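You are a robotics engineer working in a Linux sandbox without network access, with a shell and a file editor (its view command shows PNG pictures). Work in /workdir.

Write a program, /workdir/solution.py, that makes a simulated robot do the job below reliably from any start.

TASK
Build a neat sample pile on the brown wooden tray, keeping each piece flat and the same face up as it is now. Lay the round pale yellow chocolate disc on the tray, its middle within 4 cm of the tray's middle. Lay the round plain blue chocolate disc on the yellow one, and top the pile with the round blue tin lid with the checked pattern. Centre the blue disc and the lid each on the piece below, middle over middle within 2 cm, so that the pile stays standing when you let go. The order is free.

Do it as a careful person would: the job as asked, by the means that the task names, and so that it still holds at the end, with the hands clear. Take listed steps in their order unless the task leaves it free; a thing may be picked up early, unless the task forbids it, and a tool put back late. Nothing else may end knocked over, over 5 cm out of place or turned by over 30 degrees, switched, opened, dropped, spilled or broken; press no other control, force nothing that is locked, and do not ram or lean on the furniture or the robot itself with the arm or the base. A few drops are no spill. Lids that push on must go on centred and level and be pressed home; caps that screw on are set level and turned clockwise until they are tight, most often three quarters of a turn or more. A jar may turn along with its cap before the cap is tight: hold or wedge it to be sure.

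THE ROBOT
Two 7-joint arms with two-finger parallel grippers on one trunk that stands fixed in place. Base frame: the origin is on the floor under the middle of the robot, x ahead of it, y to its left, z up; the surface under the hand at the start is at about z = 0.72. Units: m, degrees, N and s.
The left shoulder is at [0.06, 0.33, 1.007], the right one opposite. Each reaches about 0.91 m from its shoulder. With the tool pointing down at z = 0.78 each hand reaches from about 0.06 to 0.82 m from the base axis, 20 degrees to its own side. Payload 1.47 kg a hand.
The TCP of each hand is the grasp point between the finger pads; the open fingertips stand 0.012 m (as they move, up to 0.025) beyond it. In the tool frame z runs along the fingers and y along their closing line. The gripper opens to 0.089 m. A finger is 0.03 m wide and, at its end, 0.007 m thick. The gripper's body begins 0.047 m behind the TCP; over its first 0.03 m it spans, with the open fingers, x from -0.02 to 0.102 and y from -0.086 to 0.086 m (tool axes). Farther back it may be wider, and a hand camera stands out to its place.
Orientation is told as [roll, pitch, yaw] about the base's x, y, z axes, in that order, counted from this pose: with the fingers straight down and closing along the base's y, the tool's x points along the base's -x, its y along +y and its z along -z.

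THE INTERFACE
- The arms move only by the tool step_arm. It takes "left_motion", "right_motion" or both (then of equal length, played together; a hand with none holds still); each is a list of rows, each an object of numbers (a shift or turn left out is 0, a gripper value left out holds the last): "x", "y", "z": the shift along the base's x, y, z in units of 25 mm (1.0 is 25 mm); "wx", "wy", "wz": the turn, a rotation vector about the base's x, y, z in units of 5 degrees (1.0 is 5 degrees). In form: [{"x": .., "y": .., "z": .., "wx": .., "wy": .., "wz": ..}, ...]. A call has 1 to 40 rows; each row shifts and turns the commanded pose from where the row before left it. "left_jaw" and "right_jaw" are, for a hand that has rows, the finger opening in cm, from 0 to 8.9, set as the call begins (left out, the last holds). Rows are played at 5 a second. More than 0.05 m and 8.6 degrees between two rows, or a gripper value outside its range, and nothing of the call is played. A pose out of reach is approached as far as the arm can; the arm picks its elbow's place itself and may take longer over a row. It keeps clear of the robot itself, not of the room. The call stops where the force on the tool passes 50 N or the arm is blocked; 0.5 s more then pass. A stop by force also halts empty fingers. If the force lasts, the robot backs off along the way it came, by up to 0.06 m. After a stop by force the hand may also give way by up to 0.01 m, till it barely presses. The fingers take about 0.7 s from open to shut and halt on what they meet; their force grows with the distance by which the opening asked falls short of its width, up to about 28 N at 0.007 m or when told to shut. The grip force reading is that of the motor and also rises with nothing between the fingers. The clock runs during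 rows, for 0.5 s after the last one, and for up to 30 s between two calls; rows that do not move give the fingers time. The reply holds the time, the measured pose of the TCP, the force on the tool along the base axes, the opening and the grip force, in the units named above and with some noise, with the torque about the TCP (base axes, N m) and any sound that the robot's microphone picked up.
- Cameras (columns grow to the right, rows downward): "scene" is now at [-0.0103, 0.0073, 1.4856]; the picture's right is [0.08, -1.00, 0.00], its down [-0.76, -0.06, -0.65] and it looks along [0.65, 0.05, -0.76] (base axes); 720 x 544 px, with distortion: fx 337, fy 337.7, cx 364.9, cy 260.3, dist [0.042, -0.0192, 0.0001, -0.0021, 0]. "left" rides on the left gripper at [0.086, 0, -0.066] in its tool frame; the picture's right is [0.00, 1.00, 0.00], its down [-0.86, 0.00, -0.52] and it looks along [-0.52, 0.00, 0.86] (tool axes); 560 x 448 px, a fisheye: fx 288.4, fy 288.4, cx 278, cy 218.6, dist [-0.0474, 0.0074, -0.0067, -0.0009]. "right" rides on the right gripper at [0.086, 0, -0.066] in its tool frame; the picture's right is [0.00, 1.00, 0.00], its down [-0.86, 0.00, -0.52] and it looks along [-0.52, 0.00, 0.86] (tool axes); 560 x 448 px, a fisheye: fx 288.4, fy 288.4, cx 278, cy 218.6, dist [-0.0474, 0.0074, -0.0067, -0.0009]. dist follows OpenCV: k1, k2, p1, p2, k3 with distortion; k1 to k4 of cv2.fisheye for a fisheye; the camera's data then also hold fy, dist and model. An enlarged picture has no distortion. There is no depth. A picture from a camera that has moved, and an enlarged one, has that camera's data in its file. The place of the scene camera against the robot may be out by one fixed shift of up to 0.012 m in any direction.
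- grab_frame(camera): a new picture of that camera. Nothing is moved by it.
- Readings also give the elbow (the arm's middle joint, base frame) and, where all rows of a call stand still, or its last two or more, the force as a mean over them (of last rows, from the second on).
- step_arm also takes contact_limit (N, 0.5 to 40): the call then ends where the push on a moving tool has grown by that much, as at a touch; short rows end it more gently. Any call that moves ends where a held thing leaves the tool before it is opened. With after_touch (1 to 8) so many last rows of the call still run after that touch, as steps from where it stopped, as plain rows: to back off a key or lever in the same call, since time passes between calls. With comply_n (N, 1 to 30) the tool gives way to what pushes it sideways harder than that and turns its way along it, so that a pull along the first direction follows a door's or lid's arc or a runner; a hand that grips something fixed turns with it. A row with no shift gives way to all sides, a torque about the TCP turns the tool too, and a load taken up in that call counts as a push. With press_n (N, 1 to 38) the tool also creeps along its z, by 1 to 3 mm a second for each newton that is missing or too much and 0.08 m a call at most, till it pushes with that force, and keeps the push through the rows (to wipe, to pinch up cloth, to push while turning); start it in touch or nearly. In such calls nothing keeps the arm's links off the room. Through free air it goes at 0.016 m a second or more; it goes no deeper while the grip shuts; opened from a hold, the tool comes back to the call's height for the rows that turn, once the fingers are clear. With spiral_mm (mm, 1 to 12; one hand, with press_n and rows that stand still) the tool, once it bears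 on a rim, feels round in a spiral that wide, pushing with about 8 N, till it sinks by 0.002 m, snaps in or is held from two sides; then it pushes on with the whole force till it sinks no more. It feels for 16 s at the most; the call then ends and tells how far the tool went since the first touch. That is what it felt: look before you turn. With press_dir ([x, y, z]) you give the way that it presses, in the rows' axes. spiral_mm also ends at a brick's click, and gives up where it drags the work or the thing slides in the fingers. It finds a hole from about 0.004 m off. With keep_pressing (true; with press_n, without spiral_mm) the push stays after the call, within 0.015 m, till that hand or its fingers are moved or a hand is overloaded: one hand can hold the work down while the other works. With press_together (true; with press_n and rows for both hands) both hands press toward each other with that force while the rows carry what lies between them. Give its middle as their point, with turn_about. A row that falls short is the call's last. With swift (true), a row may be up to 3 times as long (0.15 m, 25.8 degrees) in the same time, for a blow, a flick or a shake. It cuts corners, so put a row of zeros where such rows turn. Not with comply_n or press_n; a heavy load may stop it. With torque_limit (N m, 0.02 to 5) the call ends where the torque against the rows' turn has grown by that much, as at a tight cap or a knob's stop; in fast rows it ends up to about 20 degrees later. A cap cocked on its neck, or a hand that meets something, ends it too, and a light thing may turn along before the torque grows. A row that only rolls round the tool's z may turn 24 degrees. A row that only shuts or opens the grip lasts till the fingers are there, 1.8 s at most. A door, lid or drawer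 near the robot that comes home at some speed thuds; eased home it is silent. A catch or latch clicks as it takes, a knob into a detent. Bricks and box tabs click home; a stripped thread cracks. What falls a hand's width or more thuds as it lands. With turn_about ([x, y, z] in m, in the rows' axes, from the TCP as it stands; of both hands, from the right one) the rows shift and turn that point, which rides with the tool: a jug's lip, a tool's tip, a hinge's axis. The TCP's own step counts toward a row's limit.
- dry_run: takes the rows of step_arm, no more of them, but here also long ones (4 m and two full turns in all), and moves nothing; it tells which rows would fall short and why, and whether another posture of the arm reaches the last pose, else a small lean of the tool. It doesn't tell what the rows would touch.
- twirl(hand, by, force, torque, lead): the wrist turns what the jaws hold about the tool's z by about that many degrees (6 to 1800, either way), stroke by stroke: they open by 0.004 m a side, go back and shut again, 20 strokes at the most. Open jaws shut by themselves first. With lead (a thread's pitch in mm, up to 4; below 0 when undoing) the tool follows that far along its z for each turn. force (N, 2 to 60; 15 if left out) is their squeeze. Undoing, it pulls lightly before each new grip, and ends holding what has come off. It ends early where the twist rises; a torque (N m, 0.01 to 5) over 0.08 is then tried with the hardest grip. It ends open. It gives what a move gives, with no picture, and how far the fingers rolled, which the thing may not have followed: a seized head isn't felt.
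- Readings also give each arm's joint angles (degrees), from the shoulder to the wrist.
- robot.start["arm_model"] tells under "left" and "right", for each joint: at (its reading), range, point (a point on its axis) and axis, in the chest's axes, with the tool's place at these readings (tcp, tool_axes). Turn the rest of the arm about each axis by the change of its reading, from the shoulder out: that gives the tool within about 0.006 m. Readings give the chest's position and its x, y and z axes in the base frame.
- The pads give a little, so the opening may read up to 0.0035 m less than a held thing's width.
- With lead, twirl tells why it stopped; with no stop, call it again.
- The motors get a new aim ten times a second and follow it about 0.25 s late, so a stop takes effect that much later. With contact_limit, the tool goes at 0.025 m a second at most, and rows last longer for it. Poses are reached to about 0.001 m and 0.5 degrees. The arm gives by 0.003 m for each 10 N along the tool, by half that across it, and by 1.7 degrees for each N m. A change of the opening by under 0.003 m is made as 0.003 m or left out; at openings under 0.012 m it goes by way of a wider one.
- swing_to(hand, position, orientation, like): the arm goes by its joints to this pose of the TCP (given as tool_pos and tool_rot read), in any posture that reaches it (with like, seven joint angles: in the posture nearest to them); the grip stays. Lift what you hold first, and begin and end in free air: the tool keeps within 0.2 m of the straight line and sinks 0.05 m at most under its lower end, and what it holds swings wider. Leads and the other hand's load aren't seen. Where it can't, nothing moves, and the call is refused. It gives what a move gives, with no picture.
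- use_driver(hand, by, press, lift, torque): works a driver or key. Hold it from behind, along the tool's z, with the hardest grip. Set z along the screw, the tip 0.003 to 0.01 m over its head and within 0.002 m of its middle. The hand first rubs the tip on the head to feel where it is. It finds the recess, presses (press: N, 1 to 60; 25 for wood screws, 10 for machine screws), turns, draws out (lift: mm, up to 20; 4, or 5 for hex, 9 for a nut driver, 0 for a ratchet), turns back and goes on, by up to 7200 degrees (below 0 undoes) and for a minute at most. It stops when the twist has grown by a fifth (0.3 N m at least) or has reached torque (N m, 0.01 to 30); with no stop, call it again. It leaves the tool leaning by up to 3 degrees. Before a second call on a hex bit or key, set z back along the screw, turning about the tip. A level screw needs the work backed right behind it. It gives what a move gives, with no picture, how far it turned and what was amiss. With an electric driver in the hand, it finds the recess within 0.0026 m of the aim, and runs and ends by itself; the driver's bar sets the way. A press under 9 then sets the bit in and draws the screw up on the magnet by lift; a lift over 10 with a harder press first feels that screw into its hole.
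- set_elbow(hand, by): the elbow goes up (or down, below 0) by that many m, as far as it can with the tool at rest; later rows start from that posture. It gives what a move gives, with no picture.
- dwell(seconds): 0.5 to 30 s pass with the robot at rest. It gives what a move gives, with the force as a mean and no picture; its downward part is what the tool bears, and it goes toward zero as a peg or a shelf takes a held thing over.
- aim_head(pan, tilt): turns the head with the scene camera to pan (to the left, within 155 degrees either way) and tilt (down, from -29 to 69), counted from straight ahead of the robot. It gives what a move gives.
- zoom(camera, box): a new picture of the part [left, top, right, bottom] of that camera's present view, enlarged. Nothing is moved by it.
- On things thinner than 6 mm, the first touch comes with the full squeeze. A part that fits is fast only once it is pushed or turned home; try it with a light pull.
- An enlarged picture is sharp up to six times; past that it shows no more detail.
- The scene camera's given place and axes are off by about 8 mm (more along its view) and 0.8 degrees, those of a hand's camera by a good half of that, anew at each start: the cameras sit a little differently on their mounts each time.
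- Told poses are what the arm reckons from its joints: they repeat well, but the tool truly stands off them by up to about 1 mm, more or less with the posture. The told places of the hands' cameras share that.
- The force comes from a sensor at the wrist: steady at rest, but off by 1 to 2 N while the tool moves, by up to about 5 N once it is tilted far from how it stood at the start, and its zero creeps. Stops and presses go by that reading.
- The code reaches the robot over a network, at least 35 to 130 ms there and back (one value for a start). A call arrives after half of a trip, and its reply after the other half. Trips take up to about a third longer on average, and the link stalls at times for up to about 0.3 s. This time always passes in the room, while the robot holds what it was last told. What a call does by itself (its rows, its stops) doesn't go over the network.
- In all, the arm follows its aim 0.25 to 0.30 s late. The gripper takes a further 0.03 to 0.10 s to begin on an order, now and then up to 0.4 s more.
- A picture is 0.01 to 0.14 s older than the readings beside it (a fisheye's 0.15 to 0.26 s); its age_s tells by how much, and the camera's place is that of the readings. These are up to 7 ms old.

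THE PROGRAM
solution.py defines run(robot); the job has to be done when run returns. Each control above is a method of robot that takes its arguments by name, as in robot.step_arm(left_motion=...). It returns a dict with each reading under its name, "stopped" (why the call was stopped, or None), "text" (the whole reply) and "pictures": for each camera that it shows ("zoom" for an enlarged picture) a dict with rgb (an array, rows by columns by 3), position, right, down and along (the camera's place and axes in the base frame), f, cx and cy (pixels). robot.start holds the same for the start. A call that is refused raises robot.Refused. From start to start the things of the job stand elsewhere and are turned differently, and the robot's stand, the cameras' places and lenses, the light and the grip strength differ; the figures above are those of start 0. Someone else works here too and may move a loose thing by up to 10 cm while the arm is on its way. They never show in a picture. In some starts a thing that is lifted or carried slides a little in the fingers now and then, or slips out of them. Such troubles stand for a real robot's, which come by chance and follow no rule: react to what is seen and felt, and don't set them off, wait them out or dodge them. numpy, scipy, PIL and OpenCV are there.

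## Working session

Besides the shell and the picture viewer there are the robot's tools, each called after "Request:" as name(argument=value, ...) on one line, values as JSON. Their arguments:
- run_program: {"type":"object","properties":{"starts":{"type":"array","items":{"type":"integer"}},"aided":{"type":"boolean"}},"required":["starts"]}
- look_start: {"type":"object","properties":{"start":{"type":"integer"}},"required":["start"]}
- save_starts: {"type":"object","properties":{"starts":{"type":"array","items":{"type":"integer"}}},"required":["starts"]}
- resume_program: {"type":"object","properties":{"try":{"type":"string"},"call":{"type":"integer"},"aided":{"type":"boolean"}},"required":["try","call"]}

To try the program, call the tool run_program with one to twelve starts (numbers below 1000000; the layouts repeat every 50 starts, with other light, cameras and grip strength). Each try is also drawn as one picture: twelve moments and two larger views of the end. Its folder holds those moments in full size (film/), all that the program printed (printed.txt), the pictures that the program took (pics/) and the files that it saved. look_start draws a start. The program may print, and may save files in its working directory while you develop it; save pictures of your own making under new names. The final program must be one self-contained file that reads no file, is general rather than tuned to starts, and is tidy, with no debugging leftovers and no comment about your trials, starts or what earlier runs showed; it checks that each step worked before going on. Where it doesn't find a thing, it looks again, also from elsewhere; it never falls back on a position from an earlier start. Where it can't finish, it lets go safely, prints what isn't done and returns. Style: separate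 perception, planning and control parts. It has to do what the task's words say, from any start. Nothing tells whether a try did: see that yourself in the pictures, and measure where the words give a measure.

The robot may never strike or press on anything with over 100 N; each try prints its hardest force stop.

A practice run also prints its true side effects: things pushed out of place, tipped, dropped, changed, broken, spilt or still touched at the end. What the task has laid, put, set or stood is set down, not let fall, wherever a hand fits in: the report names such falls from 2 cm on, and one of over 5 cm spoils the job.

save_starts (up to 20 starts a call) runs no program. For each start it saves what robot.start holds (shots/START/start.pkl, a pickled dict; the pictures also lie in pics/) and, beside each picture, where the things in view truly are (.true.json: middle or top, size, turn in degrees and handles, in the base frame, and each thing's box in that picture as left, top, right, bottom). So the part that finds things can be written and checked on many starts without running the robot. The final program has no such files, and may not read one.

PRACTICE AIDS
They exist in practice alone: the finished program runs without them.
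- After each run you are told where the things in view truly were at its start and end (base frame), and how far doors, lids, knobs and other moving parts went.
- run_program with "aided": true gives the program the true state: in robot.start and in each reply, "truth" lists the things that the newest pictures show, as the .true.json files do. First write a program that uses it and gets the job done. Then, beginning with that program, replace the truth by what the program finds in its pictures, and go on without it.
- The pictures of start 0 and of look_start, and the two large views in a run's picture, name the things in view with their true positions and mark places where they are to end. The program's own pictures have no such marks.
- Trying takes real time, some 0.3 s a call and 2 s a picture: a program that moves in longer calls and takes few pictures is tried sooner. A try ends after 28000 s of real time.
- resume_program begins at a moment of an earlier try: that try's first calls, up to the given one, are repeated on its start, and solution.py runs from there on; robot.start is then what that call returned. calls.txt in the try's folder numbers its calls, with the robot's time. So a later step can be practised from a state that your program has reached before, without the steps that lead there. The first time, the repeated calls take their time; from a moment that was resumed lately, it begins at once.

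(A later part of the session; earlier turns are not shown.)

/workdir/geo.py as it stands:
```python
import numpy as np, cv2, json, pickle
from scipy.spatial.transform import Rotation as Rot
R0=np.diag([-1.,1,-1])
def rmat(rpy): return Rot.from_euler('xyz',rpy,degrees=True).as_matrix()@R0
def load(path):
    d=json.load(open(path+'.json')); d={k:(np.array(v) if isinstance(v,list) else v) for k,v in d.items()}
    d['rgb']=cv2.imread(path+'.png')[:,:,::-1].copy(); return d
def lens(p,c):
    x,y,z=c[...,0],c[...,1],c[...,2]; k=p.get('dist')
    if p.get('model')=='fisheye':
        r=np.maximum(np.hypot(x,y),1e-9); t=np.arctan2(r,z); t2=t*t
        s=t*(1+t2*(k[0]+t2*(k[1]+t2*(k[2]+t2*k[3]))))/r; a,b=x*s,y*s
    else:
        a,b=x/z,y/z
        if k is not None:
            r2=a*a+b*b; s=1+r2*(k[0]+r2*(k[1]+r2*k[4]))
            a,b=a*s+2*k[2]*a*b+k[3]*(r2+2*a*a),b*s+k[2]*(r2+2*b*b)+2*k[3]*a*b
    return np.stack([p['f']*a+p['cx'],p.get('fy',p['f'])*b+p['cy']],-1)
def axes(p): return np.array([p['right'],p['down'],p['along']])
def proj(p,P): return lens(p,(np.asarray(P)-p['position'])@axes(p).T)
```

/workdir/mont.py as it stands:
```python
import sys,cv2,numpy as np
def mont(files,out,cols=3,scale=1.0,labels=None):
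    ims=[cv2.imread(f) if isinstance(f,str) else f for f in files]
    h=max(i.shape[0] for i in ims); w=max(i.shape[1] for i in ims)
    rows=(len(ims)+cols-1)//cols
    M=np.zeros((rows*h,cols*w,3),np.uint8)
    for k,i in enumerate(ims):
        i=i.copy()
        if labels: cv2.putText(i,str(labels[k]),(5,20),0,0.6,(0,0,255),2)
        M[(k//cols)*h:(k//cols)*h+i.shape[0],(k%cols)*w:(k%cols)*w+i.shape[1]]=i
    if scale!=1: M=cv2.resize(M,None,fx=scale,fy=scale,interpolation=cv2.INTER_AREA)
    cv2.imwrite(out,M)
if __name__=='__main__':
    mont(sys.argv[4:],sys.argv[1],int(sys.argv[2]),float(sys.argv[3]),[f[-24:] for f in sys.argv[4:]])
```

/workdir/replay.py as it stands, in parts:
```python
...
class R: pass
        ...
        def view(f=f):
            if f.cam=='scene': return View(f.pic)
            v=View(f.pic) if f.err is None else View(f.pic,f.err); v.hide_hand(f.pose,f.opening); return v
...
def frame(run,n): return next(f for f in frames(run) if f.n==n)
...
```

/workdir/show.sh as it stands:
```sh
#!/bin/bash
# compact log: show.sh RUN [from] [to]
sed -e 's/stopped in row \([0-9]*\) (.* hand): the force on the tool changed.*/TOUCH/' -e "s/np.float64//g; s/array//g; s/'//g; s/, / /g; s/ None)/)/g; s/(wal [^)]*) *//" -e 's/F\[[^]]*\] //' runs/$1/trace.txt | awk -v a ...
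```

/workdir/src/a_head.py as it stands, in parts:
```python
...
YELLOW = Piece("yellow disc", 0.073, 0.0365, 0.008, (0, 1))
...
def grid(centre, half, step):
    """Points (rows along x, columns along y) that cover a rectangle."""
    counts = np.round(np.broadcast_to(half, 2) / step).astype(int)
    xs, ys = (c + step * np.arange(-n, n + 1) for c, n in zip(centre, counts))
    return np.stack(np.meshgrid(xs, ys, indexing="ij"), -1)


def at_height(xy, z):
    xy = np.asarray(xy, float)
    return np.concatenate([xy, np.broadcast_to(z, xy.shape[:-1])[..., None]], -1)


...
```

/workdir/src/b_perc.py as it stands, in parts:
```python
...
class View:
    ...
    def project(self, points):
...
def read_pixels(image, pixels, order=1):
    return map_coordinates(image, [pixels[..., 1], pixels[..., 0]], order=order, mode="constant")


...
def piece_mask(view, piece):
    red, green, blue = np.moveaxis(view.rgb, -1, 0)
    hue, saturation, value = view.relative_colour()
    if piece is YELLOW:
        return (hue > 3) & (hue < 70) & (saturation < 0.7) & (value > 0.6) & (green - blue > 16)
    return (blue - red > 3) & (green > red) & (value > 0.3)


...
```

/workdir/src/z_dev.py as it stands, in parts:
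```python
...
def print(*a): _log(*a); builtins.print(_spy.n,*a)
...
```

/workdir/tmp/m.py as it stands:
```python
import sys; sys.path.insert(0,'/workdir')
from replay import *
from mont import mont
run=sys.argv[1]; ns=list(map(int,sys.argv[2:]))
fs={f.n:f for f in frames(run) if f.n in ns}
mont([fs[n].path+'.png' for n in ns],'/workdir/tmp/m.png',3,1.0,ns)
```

```bash
cd /workdir && ./show.sh 009_start8 36 100 240
```

```text
36 t89.0 r [calibrate travel] [0.5856 -0.1383 1.0507] [0.1 34.9 -159.8] op 0.0887 0.1 j[-17 -8 36 125 10 27 -7] 
37 PIC right (cho [0.432 -0.279 0.725] 0) (cho [0.753 0.306 0.725] 0) (tin [0.541 0.083 0.725] 0)
    find_mount_error None
38 t92.2 r [calibrate travel] [0.4377 -0.085 1.0496] [0.3 10.0 -146.9] op 0.0887 0.1 j[-11 -18 39 120 13 64 -10] 
39 t94.6 r [calibrate travel] [0.529 -0.0253 1.0503] [-0.5 35.0 -147.3] op 0.0887 0.1 j[-11 -9 43 124 14 27 -10] 
40 PIC right (cho [0.432 -0.279 0.725] 0) (cho [0.753 0.306 0.725] 0) (tin [0.541 0.083 0.725] 0)
    find_mount_error None
41 t98.4 r [calibrate travel] [0.5078 -0.2752 1.0498] [0.0 10.0 -173.1] op 0.0887 0.2 j[-23 -15 27 120 8 63 -6] 
42 t100.8 r [calibrate travel] [0.6154 -0.2618 1.05] [0.1 35.0 -173.0] op 0.0887 0.0 j[-22 -7 29 125 7 26 -5] 
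43 PIC right (cho [0.432 -0.279 0.725] 0) (cho [0.753 0.306 0.725] 0) (tin [0.541 0.083 0.725] 0)
    find_mount_error [-0.0019 -0.0011  0.0002  0.0018  0.0009 -0.0041]
44 t103.8 r [look_at travel] [0.498 -0.2264 1.0495] [0.0 9.7 -166.5] op 0.0887 0.1 j[-22 -16 31 120 10 64 -8] 
45 t106.6 r [look_at travel] [0.4355 -0.2407 0.8291] [0.1 30.3 -166.8] op 0.0887 0.2 j[43 -7 -20 166 36 -12 -28] 
46 PIC right (cho [0.432 -0.279 0.725] 0) (cho [0.753 0.306 0.725] 0) (tin [0.541 0.083 0.725] 0)
    find_top yellow disc [ 0.4307 -0.2793  0.7287]
    plan_move yellow disc left lean 20 turn 0 -> [0.78  0.036] L1
    plan_move yellow disc left lean 20 turn 0 -> [0.78  0.036] L1
47 t112.8 r [park travel] [0.3181 -0.6978 1.05] [-0.1 9.9 125.0] op 0.0887 0.0 j[-60 -13 5 120 1 63 -1] 
48 t120.0 l [look_at travel] [0.2948 -0.0549 1.0499] [0.0 9.6 121.4] op 0.0887 0.0 j[0 -21 49 119 19 66 -15] 
49 t123.2 l [look_at travel] [0.4005 -0.2287 0.8287] [0.1 20.2 121.4] op 0.0887 0.0 j[24 40 39 100 -44 32 28] 
50 PIC left (cho [0.432 -0.279 0.725] 0) (cho [0.753 0.306 0.725] 0) (tin [0.541 0.083 0.725] 0)
    find_top yellow disc [ 0.4359 -0.2734  0.735 ]
    plan_move yellow disc left lean 20 turn 0 -> [0.78  0.036] L1
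51 t125.3 l [look_at travel] [0.405 -0.2242 0.802] [0.0 20.1 121.9] op 0.0887 0.0 j[25 43 36 100 -46 29 30] 
52 PIC left (cho [0.432 -0.279 0.725] 0) (cho [0.753 0.306 0.725] 0) (tin [0.541 0.083 0.725] 0)
    find_top yellow disc [ 0.436  -0.2738  0.7347]
53 t128.7 l [take straddle] [0.4385 -0.2773 0.7633] [0.1 19.9 121.8] op 0.0887 0.1 j[32 57 34 80 -47 34 26] 
54 t130.3 l [take straddle set_jaw] [0.4385 -0.2773 0.7633] [0.1 19.9 121.8] op 0.0829 0.0 j[32 57 34 80 -47 34 26] 
55 t135.0 l [take straddle feel_down] [0.4389 -0.2775 0.7428] [0.1 20.0 121.8] op 0.0829 0.1 j[33 59 32 79 -48 33 26] 
56 t137.4 l [take straddle] [0.4385 -0.2772 0.7532] [-0.4 20.2 122.2] op 0.0829 0.1 j[33 58 32 80 -48 33 27] 
57 PIC left (cho [0.433 -0.279 0.725] 0) (cho [0.753 0.306 0.725] 0) (tin [0.541 0.083 0.725] 0)
    find_top yellow disc [ 0.4362 -0.2738  0.7367]
58 t139.4 l [take grip set_jaw] [0.4383 -0.2776 0.7545] [-0.2 20.2 122.3] op 0.0621 0.5 j[33 58 33 80 -47 33 27] 
59 t141.0 l [take release set_jaw] [0.4383 -0.2774 0.7537] [-0.2 20.2 122.3] op 0.0887 0.1 j[33 58 33 80 -47 33 27] 
60 t142.8 l [take] [0.4381 -0.2777 0.7836] [-0.2 20.2 122.3] op 0.0887 0.0 j[32 55 34 81 -45 35 26] 
    plan_move yellow disc left lean 20 turn -20 -> [0.78  0.036] L1
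61 t145.3 l [look_at travel] [0.4052 -0.2244 0.8378] [0.0 19.7 121.9] op 0.0887 0.1 j[22 40 41 99 -44 34 27] 
62 PIC left (cho [0.435 -0.278 0.725] 0) (cho [0.753 0.306 0.725] 0) (tin [0.541 0.083 0.725] 0)
    find_top yellow disc [ 0.4391 -0.2726  0.7346]
    plan_move yellow disc left lean 20 turn -20 -> [0.78  0.036] L1
63 t147.8 l [look_at travel] [0.4274 -0.2157 0.8024] [-0.1 20.1 101.9] op 0.0887 0.1 j[15 49 46 97 -44 32 1] 
64 PIC left (cho [0.435 -0.278 0.725] 0) (cho [0.753 0.306 0.725] 0) (tin [0.541 0.083 0.725] 0)
    find_top yellow disc [ 0.4398 -0.2741  0.7356]
65 t151.4 l [take straddle] [0.4402 -0.2784 0.7629] [0.0 19.9 102.5] op 0.0887 0.1 j[27 61 41 78 -44 36 0] 
66 t153.1 l [take straddle set_jaw] [0.4401 -0.2784 0.763] [0.0 19.9 102.5] op 0.0829 0.0 j[27 61 41 78 -44 36 0] 
67 t157.7 l [take straddle feel_down] [0.4407 -0.2783 0.7422] [0.0 19.9 102.0] op 0.0829 0.0 j[28 63 40 77 -45 35 0] 
68 t160.1 l [take straddle] [0.4407 -0.2786 0.7542] [0.0 19.9 102.0] op 0.0829 0.1 j[27 62 40 77 -44 35 0] 
69 PIC left (cho [0.435 -0.278 0.725] 0) (cho [0.753 0.306 0.725] 0) (tin [0.541 0.083 0.725] 0)
    find_top yellow disc [ 0.4397 -0.275   0.7369]
70 t162.0 l [straddle] [0.4406 -0.2786 0.7531] [0.0 19.9 102.0] op 0.0829 0.0 j[27 62 40 77 -44 35 0] 
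71 PIC left (cho [0.435 -0.278 0.725] 0) (cho [0.753 0.306 0.725] 0) (tin [0.541 0.083 0.725] 0)
    find_top yellow disc [ 0.4399 -0.275   0.7369]
72 t163.8 l [take grip set_jaw] [0.4407 -0.2792 0.7543] [0.2 19.9 102.0] op 0.0621 0.4 j[27 62 40 77 -44 36 0] 
73 t165.4 l [take release set_jaw] [0.4408 -0.2792 0.7534] [0.2 20.0 102.0] op 0.0887 0.2 j[27 62 40 77 -44 36 0] 
74 t167.2 l [take] [0.4403 -0.2786 0.7827] [0.1 20.1 102.0] op 0.0887 0.2 j[25 60 43 78 -44 38 0] 
    plan_move yellow disc left lean 20 turn 20 -> [0.78  0.036] L1
75 t169.7 l [look_at travel] [0.4094 -0.2262 0.8378] [0.1 20.1 122.1] op 0.0887 0.0 j[23 40 40 99 -43 33 27] 
76 PIC left (cho [0.437 -0.279 0.725] 0) (cho [0.753 0.306 0.725] 0) (tin [0.541 0.083 0.725] 0)
    find_top yellow disc [ 0.4415 -0.2733  0.7346]
    plan_move yellow disc left lean 20 turn 20 -> [0.78  0.036] L1
77 t172.4 l [look_at travel] [0.3952 -0.2372 0.8031] [0.0 19.9 142.3] op 0.0887 0.0 j[36 41 28 96 -47 34 55] 
78 PIC left (cho [0.437 -0.279 0.725] 0) (cho [0.753 0.306 0.725] 0) (tin [0.541 0.083 0.725] 0)
    find_top yellow disc [ 0.4391 -0.2725  0.7351]
79 t176.0 l [take straddle] [0.4429 -0.2751 0.7623] [0.0 19.9 142.2] op 0.0887 0.1 j[40 55 26 78 -46 37 49] 
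80 t177.6 l [take straddle set_jaw] [0.4428 -0.2751 0.7623] [0.0 19.9 142.2] op 0.0829 0.1 j[40 55 26 78 -46 37 49] 
81 t182.0 l [take straddle feel_down] [0.4425 -0.2755 0.7434] [0.0 19.9 142.7] op 0.0829 0.1 j[39 58 26 77 -49 36 51] 
82 t184.4 l [take straddle] [0.443 -0.2754 0.7538] [0.0 19.9 142.2] op 0.0829 0.1 j[39 57 27 78 -48 37 50] 
83 PIC left (cho [0.438 -0.279 0.725] 0) (cho [0.753 0.306 0.725] 0) (tin [0.541 0.083 0.725] 0)
    find_top yellow disc [ 0.4397 -0.2733  0.7367]
84 t186.3 l [take grip set_jaw] [0.4432 -0.2753 0.7542] [0.2 20.0 142.3] op 0.0621 0.1 j[39 57 27 78 -48 37 50] 
85 t188.1 l [take release set_jaw] [0.4427 -0.2749 0.7538] [-0.1 20.2 142.2] op 0.0887 0.0 j[39 56 26 78 -48 36 50] 
86 t189.9 l [take] [0.4425 -0.2749 0.7836] [-0.1 20.2 142.2] op 0.0887 0.2 j[38 53 28 79 -47 39 49] 
    plan_move yellow disc left lean 20 turn -40 -> [0.78  0.036] L1
87 t192.4 l [look_at travel] [0.4086 -0.224 0.8378] [0.0 20.0 122.3] op 0.0887 0.2 j[23 40 40 99 -43 33 27] 
88 PIC left (cho [0.438 -0.279 0.725] 0) (cho [0.753 0.306 0.725] 0) (tin [0.541 0.083 0.725] 0)
    find_top yellow disc [ 0.4423 -0.2727  0.7346]
    plan_move yellow disc left lean 20 turn -40 -> [0.78  0.036] L1
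89 t195.5 l [look_at travel] [0.4506 -0.2154 0.8025] [-0.1 19.8 82.2] op 0.0887 0.0 j[10 58 53 88 -42 42 -25] 
90 PIC left (cho [0.438 -0.279 0.725] 0) (cho [0.753 0.306 0.725] 0) (tin [0.541 0.083 0.725] 0)
    find_top yellow disc [ 0.4448 -0.2766  0.7347]
91 t199.2 l [take straddle] [0.4437 -0.2809 0.7625] [-0.1 19.8 82.2] op 0.0887 0.0 j[24 67 48 71 -42 44 -25] 
92 t200.8 l [take straddle set_jaw] [0.4436 -0.2808 0.7625] [-0.2 20.3 82.2] op 0.0829 0.1 j[24 67 49 72 -42 43 -25] 
93 t205.2 l [take straddle feel_down] [0.444 -0.2808 0.7438] [0.5 19.8 82.9] op 0.0829 0.2 j[25 69 47 70 -42 43 -25] 
94 t207.6 l [take straddle] [0.4438 -0.2807 0.7531] [-0.1 19.8 82.2] op 0.0829 0.0 j[24 68 48 71 -42 43 -25] 
95 PIC left (cho [0.439 -0.279 0.725] 0) (cho [0.753 0.306 0.725] 0) (tin [0.541 0.083 0.725] 0)
    find_top yellow disc [ 0.4446 -0.2772  0.7373]
96 t209.7 l [take grip set_jaw] [0.4439 -0.2813 0.7543] [0.0 19.9 82.3] op 0.0621 0.6 j[24 68 48 71 -42 43 -25] 
97 t211.7 l [take release set_jaw] [0.4439 -0.2813 0.7533] [0.0 19.9 82.3] op 0.0887 0.0 j[24 68 48 71 -42 43 -25] 
98 t213.5 l [take] [0.4436 -0.2806 0.7839] [0.0 19.9 82.3] op 0.0887 0.1 j[23 65 49 72 -40 45 -25] 
    plan_move yellow disc left lean 20 turn 40 -> [0.78  0.036] L1
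99 t216.3 l [look_at travel] [0.4134 -0.228 0.8377] [-0.1 19.9 122.3] op 0.0887 0.2 j[23 41 39 98 -43 34 27] 
100 PIC left (cho [0.441 -0.28 0.725] 0) (cho [0.753 0.306 0.725] 0) (tin [0.541 0.083 0.725] 0)
    find_top yellow disc [ 0.4454 -0.274   0.7343]
    plan_move yellow disc right lean 25 turn 0 -> [0.78  0.036] L1
    plan_move yellow disc right lean 25 turn 0 -> [0.78  0.036] L1
```

```bash
cd /workdir && python3 tmp/m.py 009_start8 9 12 15 18 37 43 && cp tmp/m.png tmp/m1.png && python3 tmp/m.py 009_start11 6 9 12 15 22 25 && cp tmp/m.png tmp/m2.png
```

```text
(no output)
```

View /workdir/tmp/m1.png

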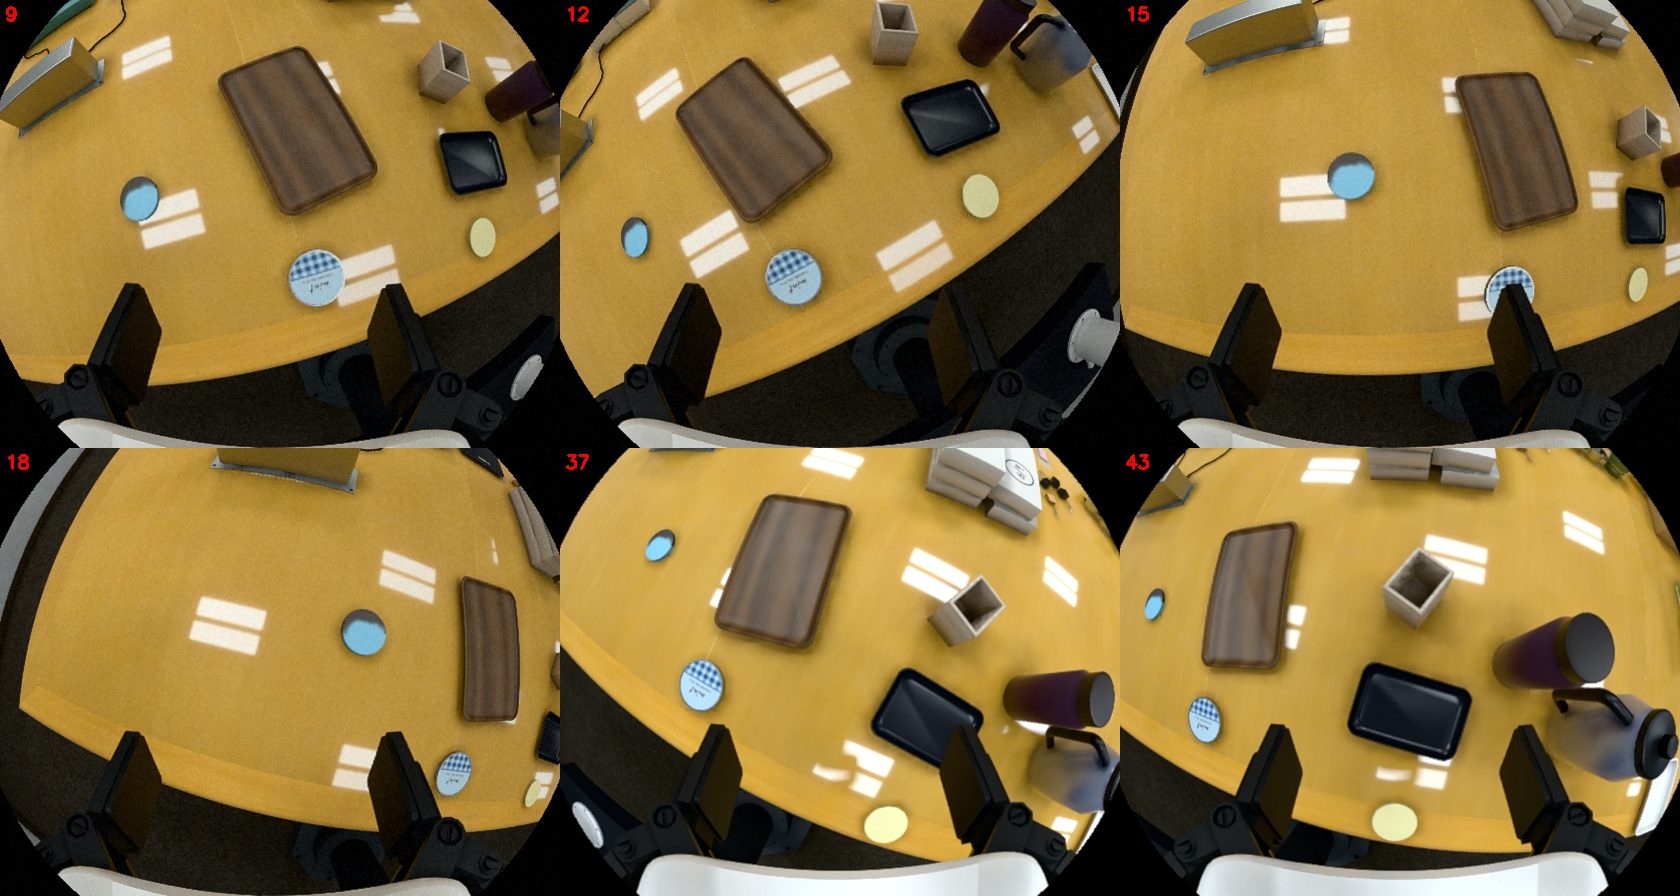

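View /workdir/tmp/m2.png

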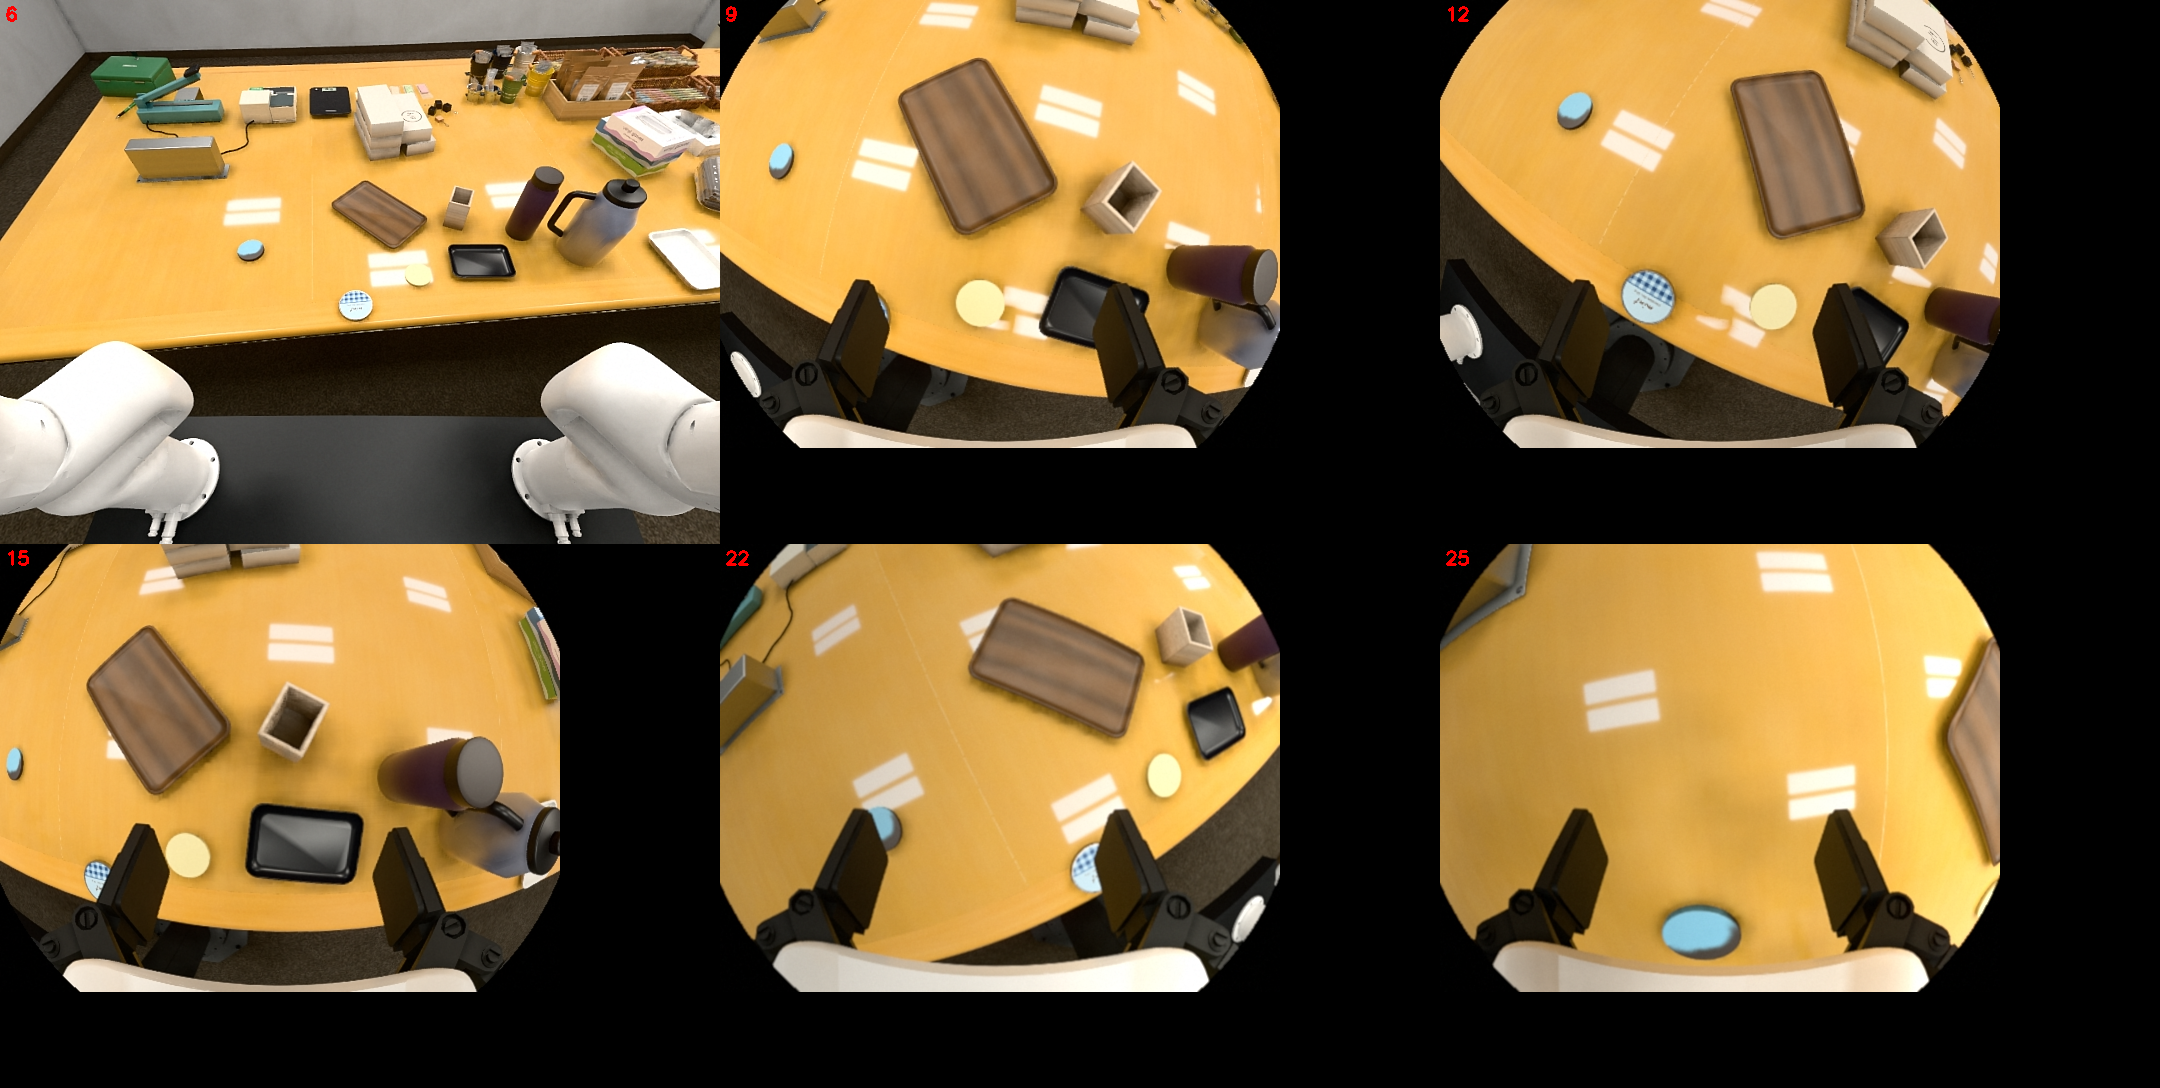

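```bash
cd /workdir && cat > tmp/d1.py <<'E'
import sys; sys.path.insert(0,'/workdir')
from replay import *
f=frame('009_start11',6); v=f.view()
print(v.table_hsv)
for name,xy in (('disc',(0.535,-0.143)),('glare',(0.8054,0.3096)),('glare2',(0.7461,0.4009)),('glare3',(0.57,-0.07)),('table',(0.6,0.15))):
    p=at_height(grid(xy,0.02,0.01).reshape(-1,2),0.73)
    px=v.project(p)
    rgb=np.stack([read_pixels(v.rgb[...,c],px) for c in range(3)],-1)
    hsv=np.stack([read_pixels(v.hsv[...,c],px) for c in range(3)],-1)
    print(name,px[12],np.median(rgb,0),np.median(hsv,0), read_pixels(piece_mask(v,YELLOW).astype(np.float32),px).mean())
im=cv2.imread(f.path+'.png'); m=piece_mask(v,YELLOW)
a=im[180:320,200:460]; b=a.copy(); b[m[180:320,200:460]]=(255,0,0)
cv2.imwrite('tmp/m.png',cv2.resize(np.vstack([a,b]),None,fx=4,fy=4,interpolation=cv2.INTER_NEAREST))
E
python3 tmp/d1.py; ls shots; cat bench.py
```

```text
[37.583   0.6432  0.997 ]
disc [417.156  271.1125] [254.6142 254.696  200.678 ] [59.9752  0.2124  0.999 ] 1.0
glare [268.6455 202.9921] [254.8805 253.344  234.115 ] [55.4063  0.0818  0.9995] 0.95567465
glare2 [235.6204 215.9893] [254.5237 253.6601 234.1311] [56.4182  0.0814  0.9981] 0.7765697
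glare3 [389.9499 260.9929] [254.8155 254.2309 236.2215] [58.6754  0.0734  0.9994] 0.55480874
table [312.4549 252.647 ] [254.2719 197.2245  92.0905] [38.9634  0.6378  0.9971] 0.0
0
1
10
11
12
13
14
15
16
17
18
19
2
20
21
22
23
24
25
26
27
28
29
3
4
5
6
7
8
9
import sys,replay
from replay import *
from multiprocessing import Pool
def cases(run):
    out=[]
    for f in frames(run):
        if f.cam=='scene': continue
        cho=[t for t in f.truth if t['name'].startswith('cho')]; tin=[t for t in f.truth if t['name'].startswith('tin')]
        if len(cho)!=2 or not tin: continue
        P={YELLOW:cho[0],BLUE:cho[1],LID:tin[0]}; C={p:np.array(t['centre']) for p,t in P.items()}
        v=None; tcp=f.pose.position
        heldp=[p for p in PILE if norm(C[p][:2]-tcp[:2])<0.02 and abs(f.opening-p.width+0.0015)<0.0018 and abs(C[p][2]-tcp[2]+0.019)<0.012 and C[p][2]>0.746]
        for p in PILE:
            c=C[p]; top=c+[0,0,0.005]
            if any(o is not p and C[o][2]>c[2] and norm(C[o][:2]-c[:2])<0.05 for o in PILE): continue
            if norm(c-tcp)>0.26: continue
            v=f.view()
            def held_rim(p):
                ax=f.pose.axes; hd,ln=np.degrees([np.arctan2(ax[1,0],ax[0,0]),np.arcsin(ax[2,0])])
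                held=grip_pose(p,Place(np.zeros(2)),hd,ln).in_tool([0,0,TABLE_Z])
                job=Job.__new__(Job); h=R(); h.pose=f.pose
                return f.pose.point(job.measure_held(h,v,p,held)),f.pose.point(held)
            if p in heldp:
                r,nom=held_rim(p); kind='held'; r=None if np.allclose(r,nom) else r+[0,0,0.01]
                if r is not None: r=r+(f.pose.axes[:,1]*(f.pose.in_tool(c)[1]))
            else:
                if heldp: held_rim(heldp[0])
                shown=v.read(v.clear,top+0.037*RAYS)[1].mean()
                lvl=int(np.argmin([abs(z+0.005-c[2]) for z in LEVEL_Z]))
                if norm(c[:2]-tcp[:2])<0.015 and tcp[2]-c[2]<0.03: kind='straddle'; r=find_top(v,p,c[:2]+0.002,0.04,[top[2]],0.0003,0.3)
                elif shown<0.55: continue
                else: kind='below' if heldp else 'look'; r=find_top(v,p,c[:2]+0.02,0.16,[LEVEL_Z[l]+0.01 for l in p.levels],0.0013,0.4 if heldp else 0.5)
            out.append((run,f.n,p.name,kind,None if r is None else (r-top)*1000,P[p].get('tilt',0),norm(top-v.position)))
    return out
if __name__=='__main__':
    runs=[os.path.basename(d) for a in sys.argv[1:] for d in sorted(glob.glob('/workdir/runs/'+a))]
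    res=sum(Pool(2).map(cases,runs),[]); G={}
    for run,n,name,kind,e,tilt,d in res:
        if e is None or norm(e[:2])>3 or abs(e[2])>4.5: print(run,n,name,kind,None if e is None else e.round(1),'tilt',tilt,'d%.2f'%d)
        if e is not None and norm(e)<15: G.setdefault((name,kind+('-tilt' if tilt>4 else '')),[]).append(e)
    for k,v in sorted(G.items()): v=np.array(v); print(k,len(v),'med',np.median(v,0).round(1),'p90',np.percentile(abs(v),90,axis=0).round(1))
```

View /workdir/tmp/m.png

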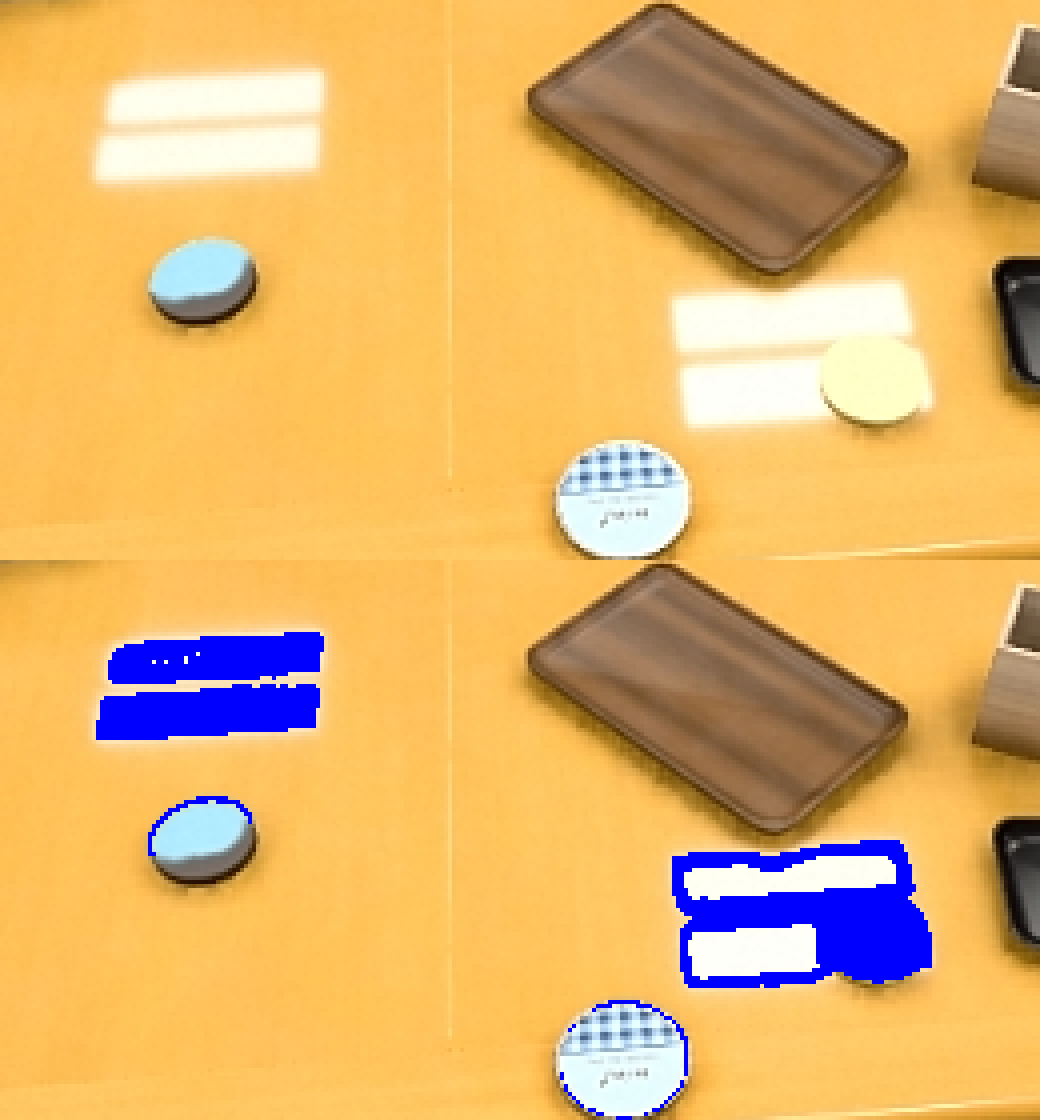

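Request:
save_starts(starts=[50,51,52,53,54,55,56,57,58,59,60,61,62,63,64,65,66,67,68,69])

```text
shots/50: start.pkl, pics/000_scene.true.json, pics/000_right.true.json, pics/000_left.true.json
shots/51: start.pkl, pics/000_scene.true.json, pics/000_right.true.json, pics/000_left.true.json
shots/52: start.pkl, pics/000_scene.true.json, pics/000_right.true.json, pics/000_left.true.json
shots/53: start.pkl, pics/000_scene.true.json, pics/000_right.true.json, pics/000_left.true.json
shots/54: start.pkl, pics/000_scene.true.json, pics/000_right.true.json, pics/000_left.true.json
shots/55: start.pkl, pics/000_scene.true.json, pics/000_right.true.json, pics/000_left.true.json
shots/56: start.pkl, pics/000_scene.true.json, pics/000_right.true.json, pics/000_left.true.json
shots/57: start.pkl, pics/000_scene.true.json, pics/000_right.true.json, pics/000_left.true.json
shots/58: start.pkl, pics/000_scene.true.json, pics/000_right.true.json, pics/000_left.true.json
shots/59: start.pkl, pics/000_scene.true.json, pics/000_right.true.json, pics/000_left.true.json
shots/60: start.pkl, pics/000_scene.true.json, pics/000_right.true.json, pics/000_left.true.json
shots/61: start.pkl, pics/000_scene.true.json, pics/000_right.true.json, pics/000_left.true.json
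shots/62: start.pkl, pics/000_scene.true.json, pics/000_right.true.json, pics/000_left.true.json
shots/63: start.pkl, pics/000_scene.true.json, pics/000_right.true.json, pics/000_left.true.json
shots/64: start.pkl, pics/000_scene.true.json, pics/000_right.true.json, pics/000_left.true.json
shots/65: start.pkl, pics/000_scene.true.json, pics/000_right.true.json, pics/000_left.true.json
shots/66: start.pkl, pics/000_scene.true.json, pics/000_right.true.json, pics/000_left.true.json
shots/67: start.pkl, pics/000_scene.true.json, pics/000_right.true.json, pics/000_left.true.json
shots/68: start.pkl, pics/000_scene.true.json, pics/000_right.true.json, pics/000_left.true.json
shots/69: start.pkl, pics/000_scene.true.json, pics/000_right.true.json, pics/000_left.true.json
```

Request:
save_starts(starts=[70,71,72,73,74,75,76,77,78,79,100,101,102,103,104,105,106,107,108,109])

```text
shots/70: start.pkl, pics/000_scene.true.json, pics/000_right.true.json, pics/000_left.true.json
shots/71: start.pkl, pics/000_scene.true.json, pics/000_right.true.json, pics/000_left.true.json
shots/72: start.pkl, pics/000_scene.true.json, pics/000_right.true.json, pics/000_left.true.json
shots/73: start.pkl, pics/000_scene.true.json, pics/000_right.true.json, pics/000_left.true.json
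shots/74: start.pkl, pics/000_scene.true.json, pics/000_right.true.json, pics/000_left.true.json
shots/75: start.pkl, pics/000_scene.true.json, pics/000_right.true.json, pics/000_left.true.json
shots/76: start.pkl, pics/000_scene.true.json, pics/000_right.true.json, pics/000_left.true.json
shots/77: start.pkl, pics/000_scene.true.json, pics/000_right.true.json, pics/000_left.true.json
shots/78: start.pkl, pics/000_scene.true.json, pics/000_right.true.json, pics/000_left.true.json
shots/79: start.pkl, pics/000_scene.true.json, pics/000_right.true.json, pics/000_left.true.json
shots/100: start.pkl, pics/000_scene.true.json, pics/000_right.true.json, pics/000_left.true.json
shots/101: start.pkl, pics/000_scene.true.json, pics/000_right.true.json, pics/000_left.true.json
shots/102: start.pkl, pics/000_scene.true.json, pics/000_right.true.json, pics/000_left.true.json
shots/103: start.pkl, pics/000_scene.true.json, pics/000_right.true.json, pics/000_left.true.json
shots/104: start.pkl, pics/000_scene.true.json, pics/000_right.true.json, pics/000_left.true.json
shots/105: start.pkl, pics/000_scene.true.json, pics/000_right.true.json, pics/000_left.true.json
shots/106: start.pkl, pics/000_scene.true.json, pics/000_right.true.json, pics/000_left.true.json
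shots/107: start.pkl, pics/000_scene.true.json, pics/000_right.true.json, pics/000_left.true.json
shots/108: start.pkl, pics/000_scene.true.json, pics/000_right.true.json, pics/000_left.true.json
shots/109: start.pkl, pics/000_scene.true.json, pics/000_right.true.json, pics/000_left.true.json
```

Request:
save_starts(starts=[110,111,112,113,114,115,116,117,118,119,120,121,122,123,124,125,126,127,128,129])

```text
shots/110: start.pkl, pics/000_scene.true.json, pics/000_right.true.json, pics/000_left.true.json
shots/111: start.pkl, pics/000_scene.true.json, pics/000_right.true.json, pics/000_left.true.json
shots/112: start.pkl, pics/000_scene.true.json, pics/000_right.true.json, pics/000_left.true.json
shots/113: start.pkl, pics/000_scene.true.json, pics/000_right.true.json, pics/000_left.true.json
shots/114: start.pkl, pics/000_scene.true.json, pics/000_right.true.json, pics/000_left.true.json
shots/115: start.pkl, pics/000_scene.true.json, pics/000_right.true.json, pics/000_left.true.json
shots/116: start.pkl, pics/000_scene.true.json, pics/000_right.true.json, pics/000_left.true.json
shots/117: start.pkl, pics/000_scene.true.json, pics/000_right.true.json, pics/000_left.true.json
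shots/118: start.pkl, pics/000_scene.true.json, pics/000_right.true.json, pics/000_left.true.json
shots/119: start.pkl, pics/000_scene.true.json, pics/000_right.true.json, pics/000_left.true.json
shots/120: start.pkl, pics/000_scene.true.json, pics/000_right.true.json, pics/000_left.true.json
shots/121: start.pkl, pics/000_scene.true.json, pics/000_right.true.json, pics/000_left.true.json
shots/122: start.pkl, pics/000_scene.true.json, pics/000_right.true.json, pics/000_left.true.json
shots/123: start.pkl, pics/000_scene.true.json, pics/000_right.true.json, pics/000_left.true.json
shots/124: start.pkl, pics/000_scene.true.json, pics/000_right.true.json, pics/000_left.true.json
shots/125: start.pkl, pics/000_scene.true.json, pics/000_right.true.json, pics/000_left.true.json
shots/126: start.pkl, pics/000_scene.true.json, pics/000_right.true.json, pics/000_left.true.json
shots/127: start.pkl, pics/000_scene.true.json, pics/000_right.true.json, pics/000_left.true.json
shots/128: start.pkl, pics/000_scene.true.json, pics/000_right.true.json, pics/000_left.true.json
shots/129: start.pkl, pics/000_scene.true.json, pics/000_right.true.json, pics/000_left.true.json
```

Request:
save_starts(starts=[150,151,152,153,154,155,156,157,158,159,160,161,162,163,164,165,166,167,168,169])

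```text
shots/150: start.pkl, pics/000_scene.true.json, pics/000_right.true.json, pics/000_left.true.json
shots/151: start.pkl, pics/000_scene.true.json, pics/000_right.true.json, pics/000_left.true.json
shots/152: start.pkl, pics/000_scene.true.json, pics/000_right.true.json, pics/000_left.true.json
shots/153: start.pkl, pics/000_scene.true.json, pics/000_right.true.json, pics/000_left.true.json
shots/154: start.pkl, pics/000_scene.true.json, pics/000_right.true.json, pics/000_left.true.json
shots/155: start.pkl, pics/000_scene.true.json, pics/000_right.true.json, pics/000_left.true.json
shots/156: start.pkl, pics/000_scene.true.json, pics/000_right.true.json, pics/000_left.true.json
shots/157: start.pkl, pics/000_scene.true.json, pics/000_right.true.json, pics/000_left.true.json
shots/158: start.pkl, pics/000_scene.true.json, pics/000_right.true.json, pics/000_left.true.json
shots/159: start.pkl, pics/000_scene.true.json, pics/000_right.true.json, pics/000_left.true.json
shots/160: start.pkl, pics/000_scene.true.json, pics/000_right.true.json, pics/000_left.true.json
shots/161: start.pkl, pics/000_scene.true.json, pics/000_right.true.json, pics/000_left.true.json
shots/162: start.pkl, pics/000_scene.true.json, pics/000_right.true.json, pics/000_left.true.json
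shots/163: start.pkl, pics/000_scene.true.json, pics/000_right.true.json, pics/000_left.true.json
shots/164: start.pkl, pics/000_scene.true.json, pics/000_right.true.json, pics/000_left.true.json
shots/165: start.pkl, pics/000_scene.true.json, pics/000_right.true.json, pics/000_left.true.json
shots/166: start.pkl, pics/000_scene.true.json, pics/000_right.true.json, pics/000_left.true.json
shots/167: start.pkl, pics/000_scene.true.json, pics/000_right.true.json, pics/000_left.true.json
shots/168: start.pkl, pics/000_scene.true.json, pics/000_right.true.json, pics/000_left.true.json
shots/169: start.pkl, pics/000_scene.true.json, pics/000_right.true.json, pics/000_left.true.json
```

```bash
cd /workdir && cat t_perc.py geo.py; ls shots/50 shots/50/pics; cat shots/50/pics/000_scene.true.json | head -c 1500; nproc
```

```text
import sys,time,pickle,json,numpy as np,cv2
exec(open('src/a_head.py').read()+open('src/b_perc.py').read())
from stats import things
from geo import rmat
np.set_printoptions(suppress=True,linewidth=170,precision=1)
STAT=[];ALL=[]
for st in range(30):
    d=pickle.load(open(f'shots/{st}/start.pkl','rb')); T=things(st); line=f'{st:2d}'
    t0=time.time()
    for cam in('scene','left','right'):
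        p=d['pictures'][cam]
        if cam=='scene': v=View(p)
        else:
            pose=Pose(np.array(d[cam+'_tool_pos']),rmat(d[cam+'_tool_rot'])); e=find_mount_error(p,pose)
            if e is None: line+=' | nocal'; continue
            v=View(p,e); v.hide_hand(pose,0.089)
            if st<3: 
                im=p['rgb'][:,:,::-1].copy(); im[v.clear==0]=im[v.clear==0]//2+np.array([0,100,0],np.uint8); cv2.imwrite(f'tmp/mask{st}{cam}.png',im)
        line+=' |'
        for pc,k in((YELLOW,'yellow'),(BLUE,'blue'),(LID,'lid')):
            r=find_piece(v,pc,WORK_CENTRE,WORK_HALF,(0,))
            ALL+=[(cam,n,[kk for kk in ('blue','lid') if norm(xy-T[kk])<0.04],s,c) for n,xy,s,c in STAT]; STAT.clear()
            line+=' %s%4s'%(k[0],'-' if r is None else int(norm(r.xy-T[k])*1000))
        r=find_tray(v,WORK_CENTRE,WORK_HALF)
        line+=' T %10s'%('-' if r is None else '%d/%d/%d'%(norm(r.xy-T['tray'])*1000,(r.yaw-T['tray_yaw'])%180-90,r.doubt*1000))
    print(line,'%.1fs'%(time.time()-t0))

import numpy as np, cv2, json, pickle
from scipy.spatial.transform import Rotation as Rot
R0=np.diag([-1.,1,-1])
def rmat(rpy): return Rot.from_euler('xyz',rpy,degrees=True).as_matrix()@R0
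def load(path):
    d=json.load(open(path+'.json')); d={k:(np.array(v) if isinstance(v,list) else v) for k,v in d.items()}
    d['rgb']=cv2.imread(path+'.png')[:,:,::-1].copy(); return d
def lens(p,c):
    x,y,z=c[...,0],c[...,1],c[...,2]; k=p.get('dist')
    if p.get('model')=='fisheye':
        r=np.maximum(np.hypot(x,y),1e-9); t=np.arctan2(r,z); t2=t*t
        s=t*(1+t2*(k[0]+t2*(k[1]+t2*(k[2]+t2*k[3]))))/r; a,b=x*s,y*s
    else:
        a,b=x/z,y/z
        if k is not None:
            r2=a*a+b*b; s=1+r2*(k[0]+r2*(k[1]+r2*k[4]))
            a,b=a*s+2*k[2]*a*b+k[3]*(r2+2*a*a),b*s+k[2]*(r2+2*b*b)+2*k[3]*a*b
    return np.stack([p['f']*a+p['cx'],p.get('fy',p['f'])*b+p['cy']],-1)
def axes(p): return np.array([p['right'],p['down'],p['along']])
def proj(p,P): return lens(p,(np.asarray(P)-p['position'])@axes(p).T)
shots/50:
pics
start.pkl

shots/50/pics:
000_left.json
000_left.png
000_left.true.json
000_right.json
000_right.png
000_right.true.json
000_scene.json
000_scene.png
000_scene.true.json
{"time_s": 0.0, "things": [{"name": "chocolate disc", "centre": [0.497, -0.09, 0.725], "size": [0.073, 0.073, 0.01], "yaw": -34.0, "tilt": 0, "foot_top_z": [0.72, 0.73], "box": [343, 222, 367, 244]}, {"name": "walnut tray", "top": [0.867, -0.165, 0.729], "size": [0.15, 0.25], "yaw": -173.0}, {"name": "chocolate disc", "centre": [0.442, 0.15, 0.725], "size": [0.073, 0.073, 0.01], "yaw": 170.0, "tilt": 0, "foot_top_z": [0.72, 0.73], "box": [261, 248, 288, 272]}, {"name": "tin lid", "centre": [0.377, -0.158, 0.725], "size": [0.087, 0.087, 0.01], "yaw": 96.0, "tilt": 0, "foot_top_z": [0.72, 0.73], "box": [371, 250, 402, 278]}, {"name": "coin dish", "centre": [0.516, -0.501, 0.728], "size": [0.17, 0.115, 0.016], "yaw": 91.0, "tilt": 0, "foot_top_z": [0.72, 0.736], "box": [454, 191, 516,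 226]}, {"name": "wooden pen holder", "centre": [0.682, -0.458, 0.77], "size": [0.06, 0.075, 0.1], "yaw": 70.0, "tilt": 0, "foot_top_z": [0.72, 0.82], "box": [444, 149, 468, 184]}, {"name": "flask cap", "centre": [0.635, -0.641, 0.919], "size": [0.07, 0.07, 0.024], "yaw": 96.0, "tilt": 0, "foot_top_z": [0.907, 0.931], "box": [525, 114, 555, 138]}, {"name": "tea flask", "centre": [0.635, -0.641, 0.822], "size": [0.08, 0.08, 0.205], "yaw": 96.0, "tilt": 0, "foot_top_z": [0.72, 0.925], "box": [498, 127, 549, 186]}]}2
```

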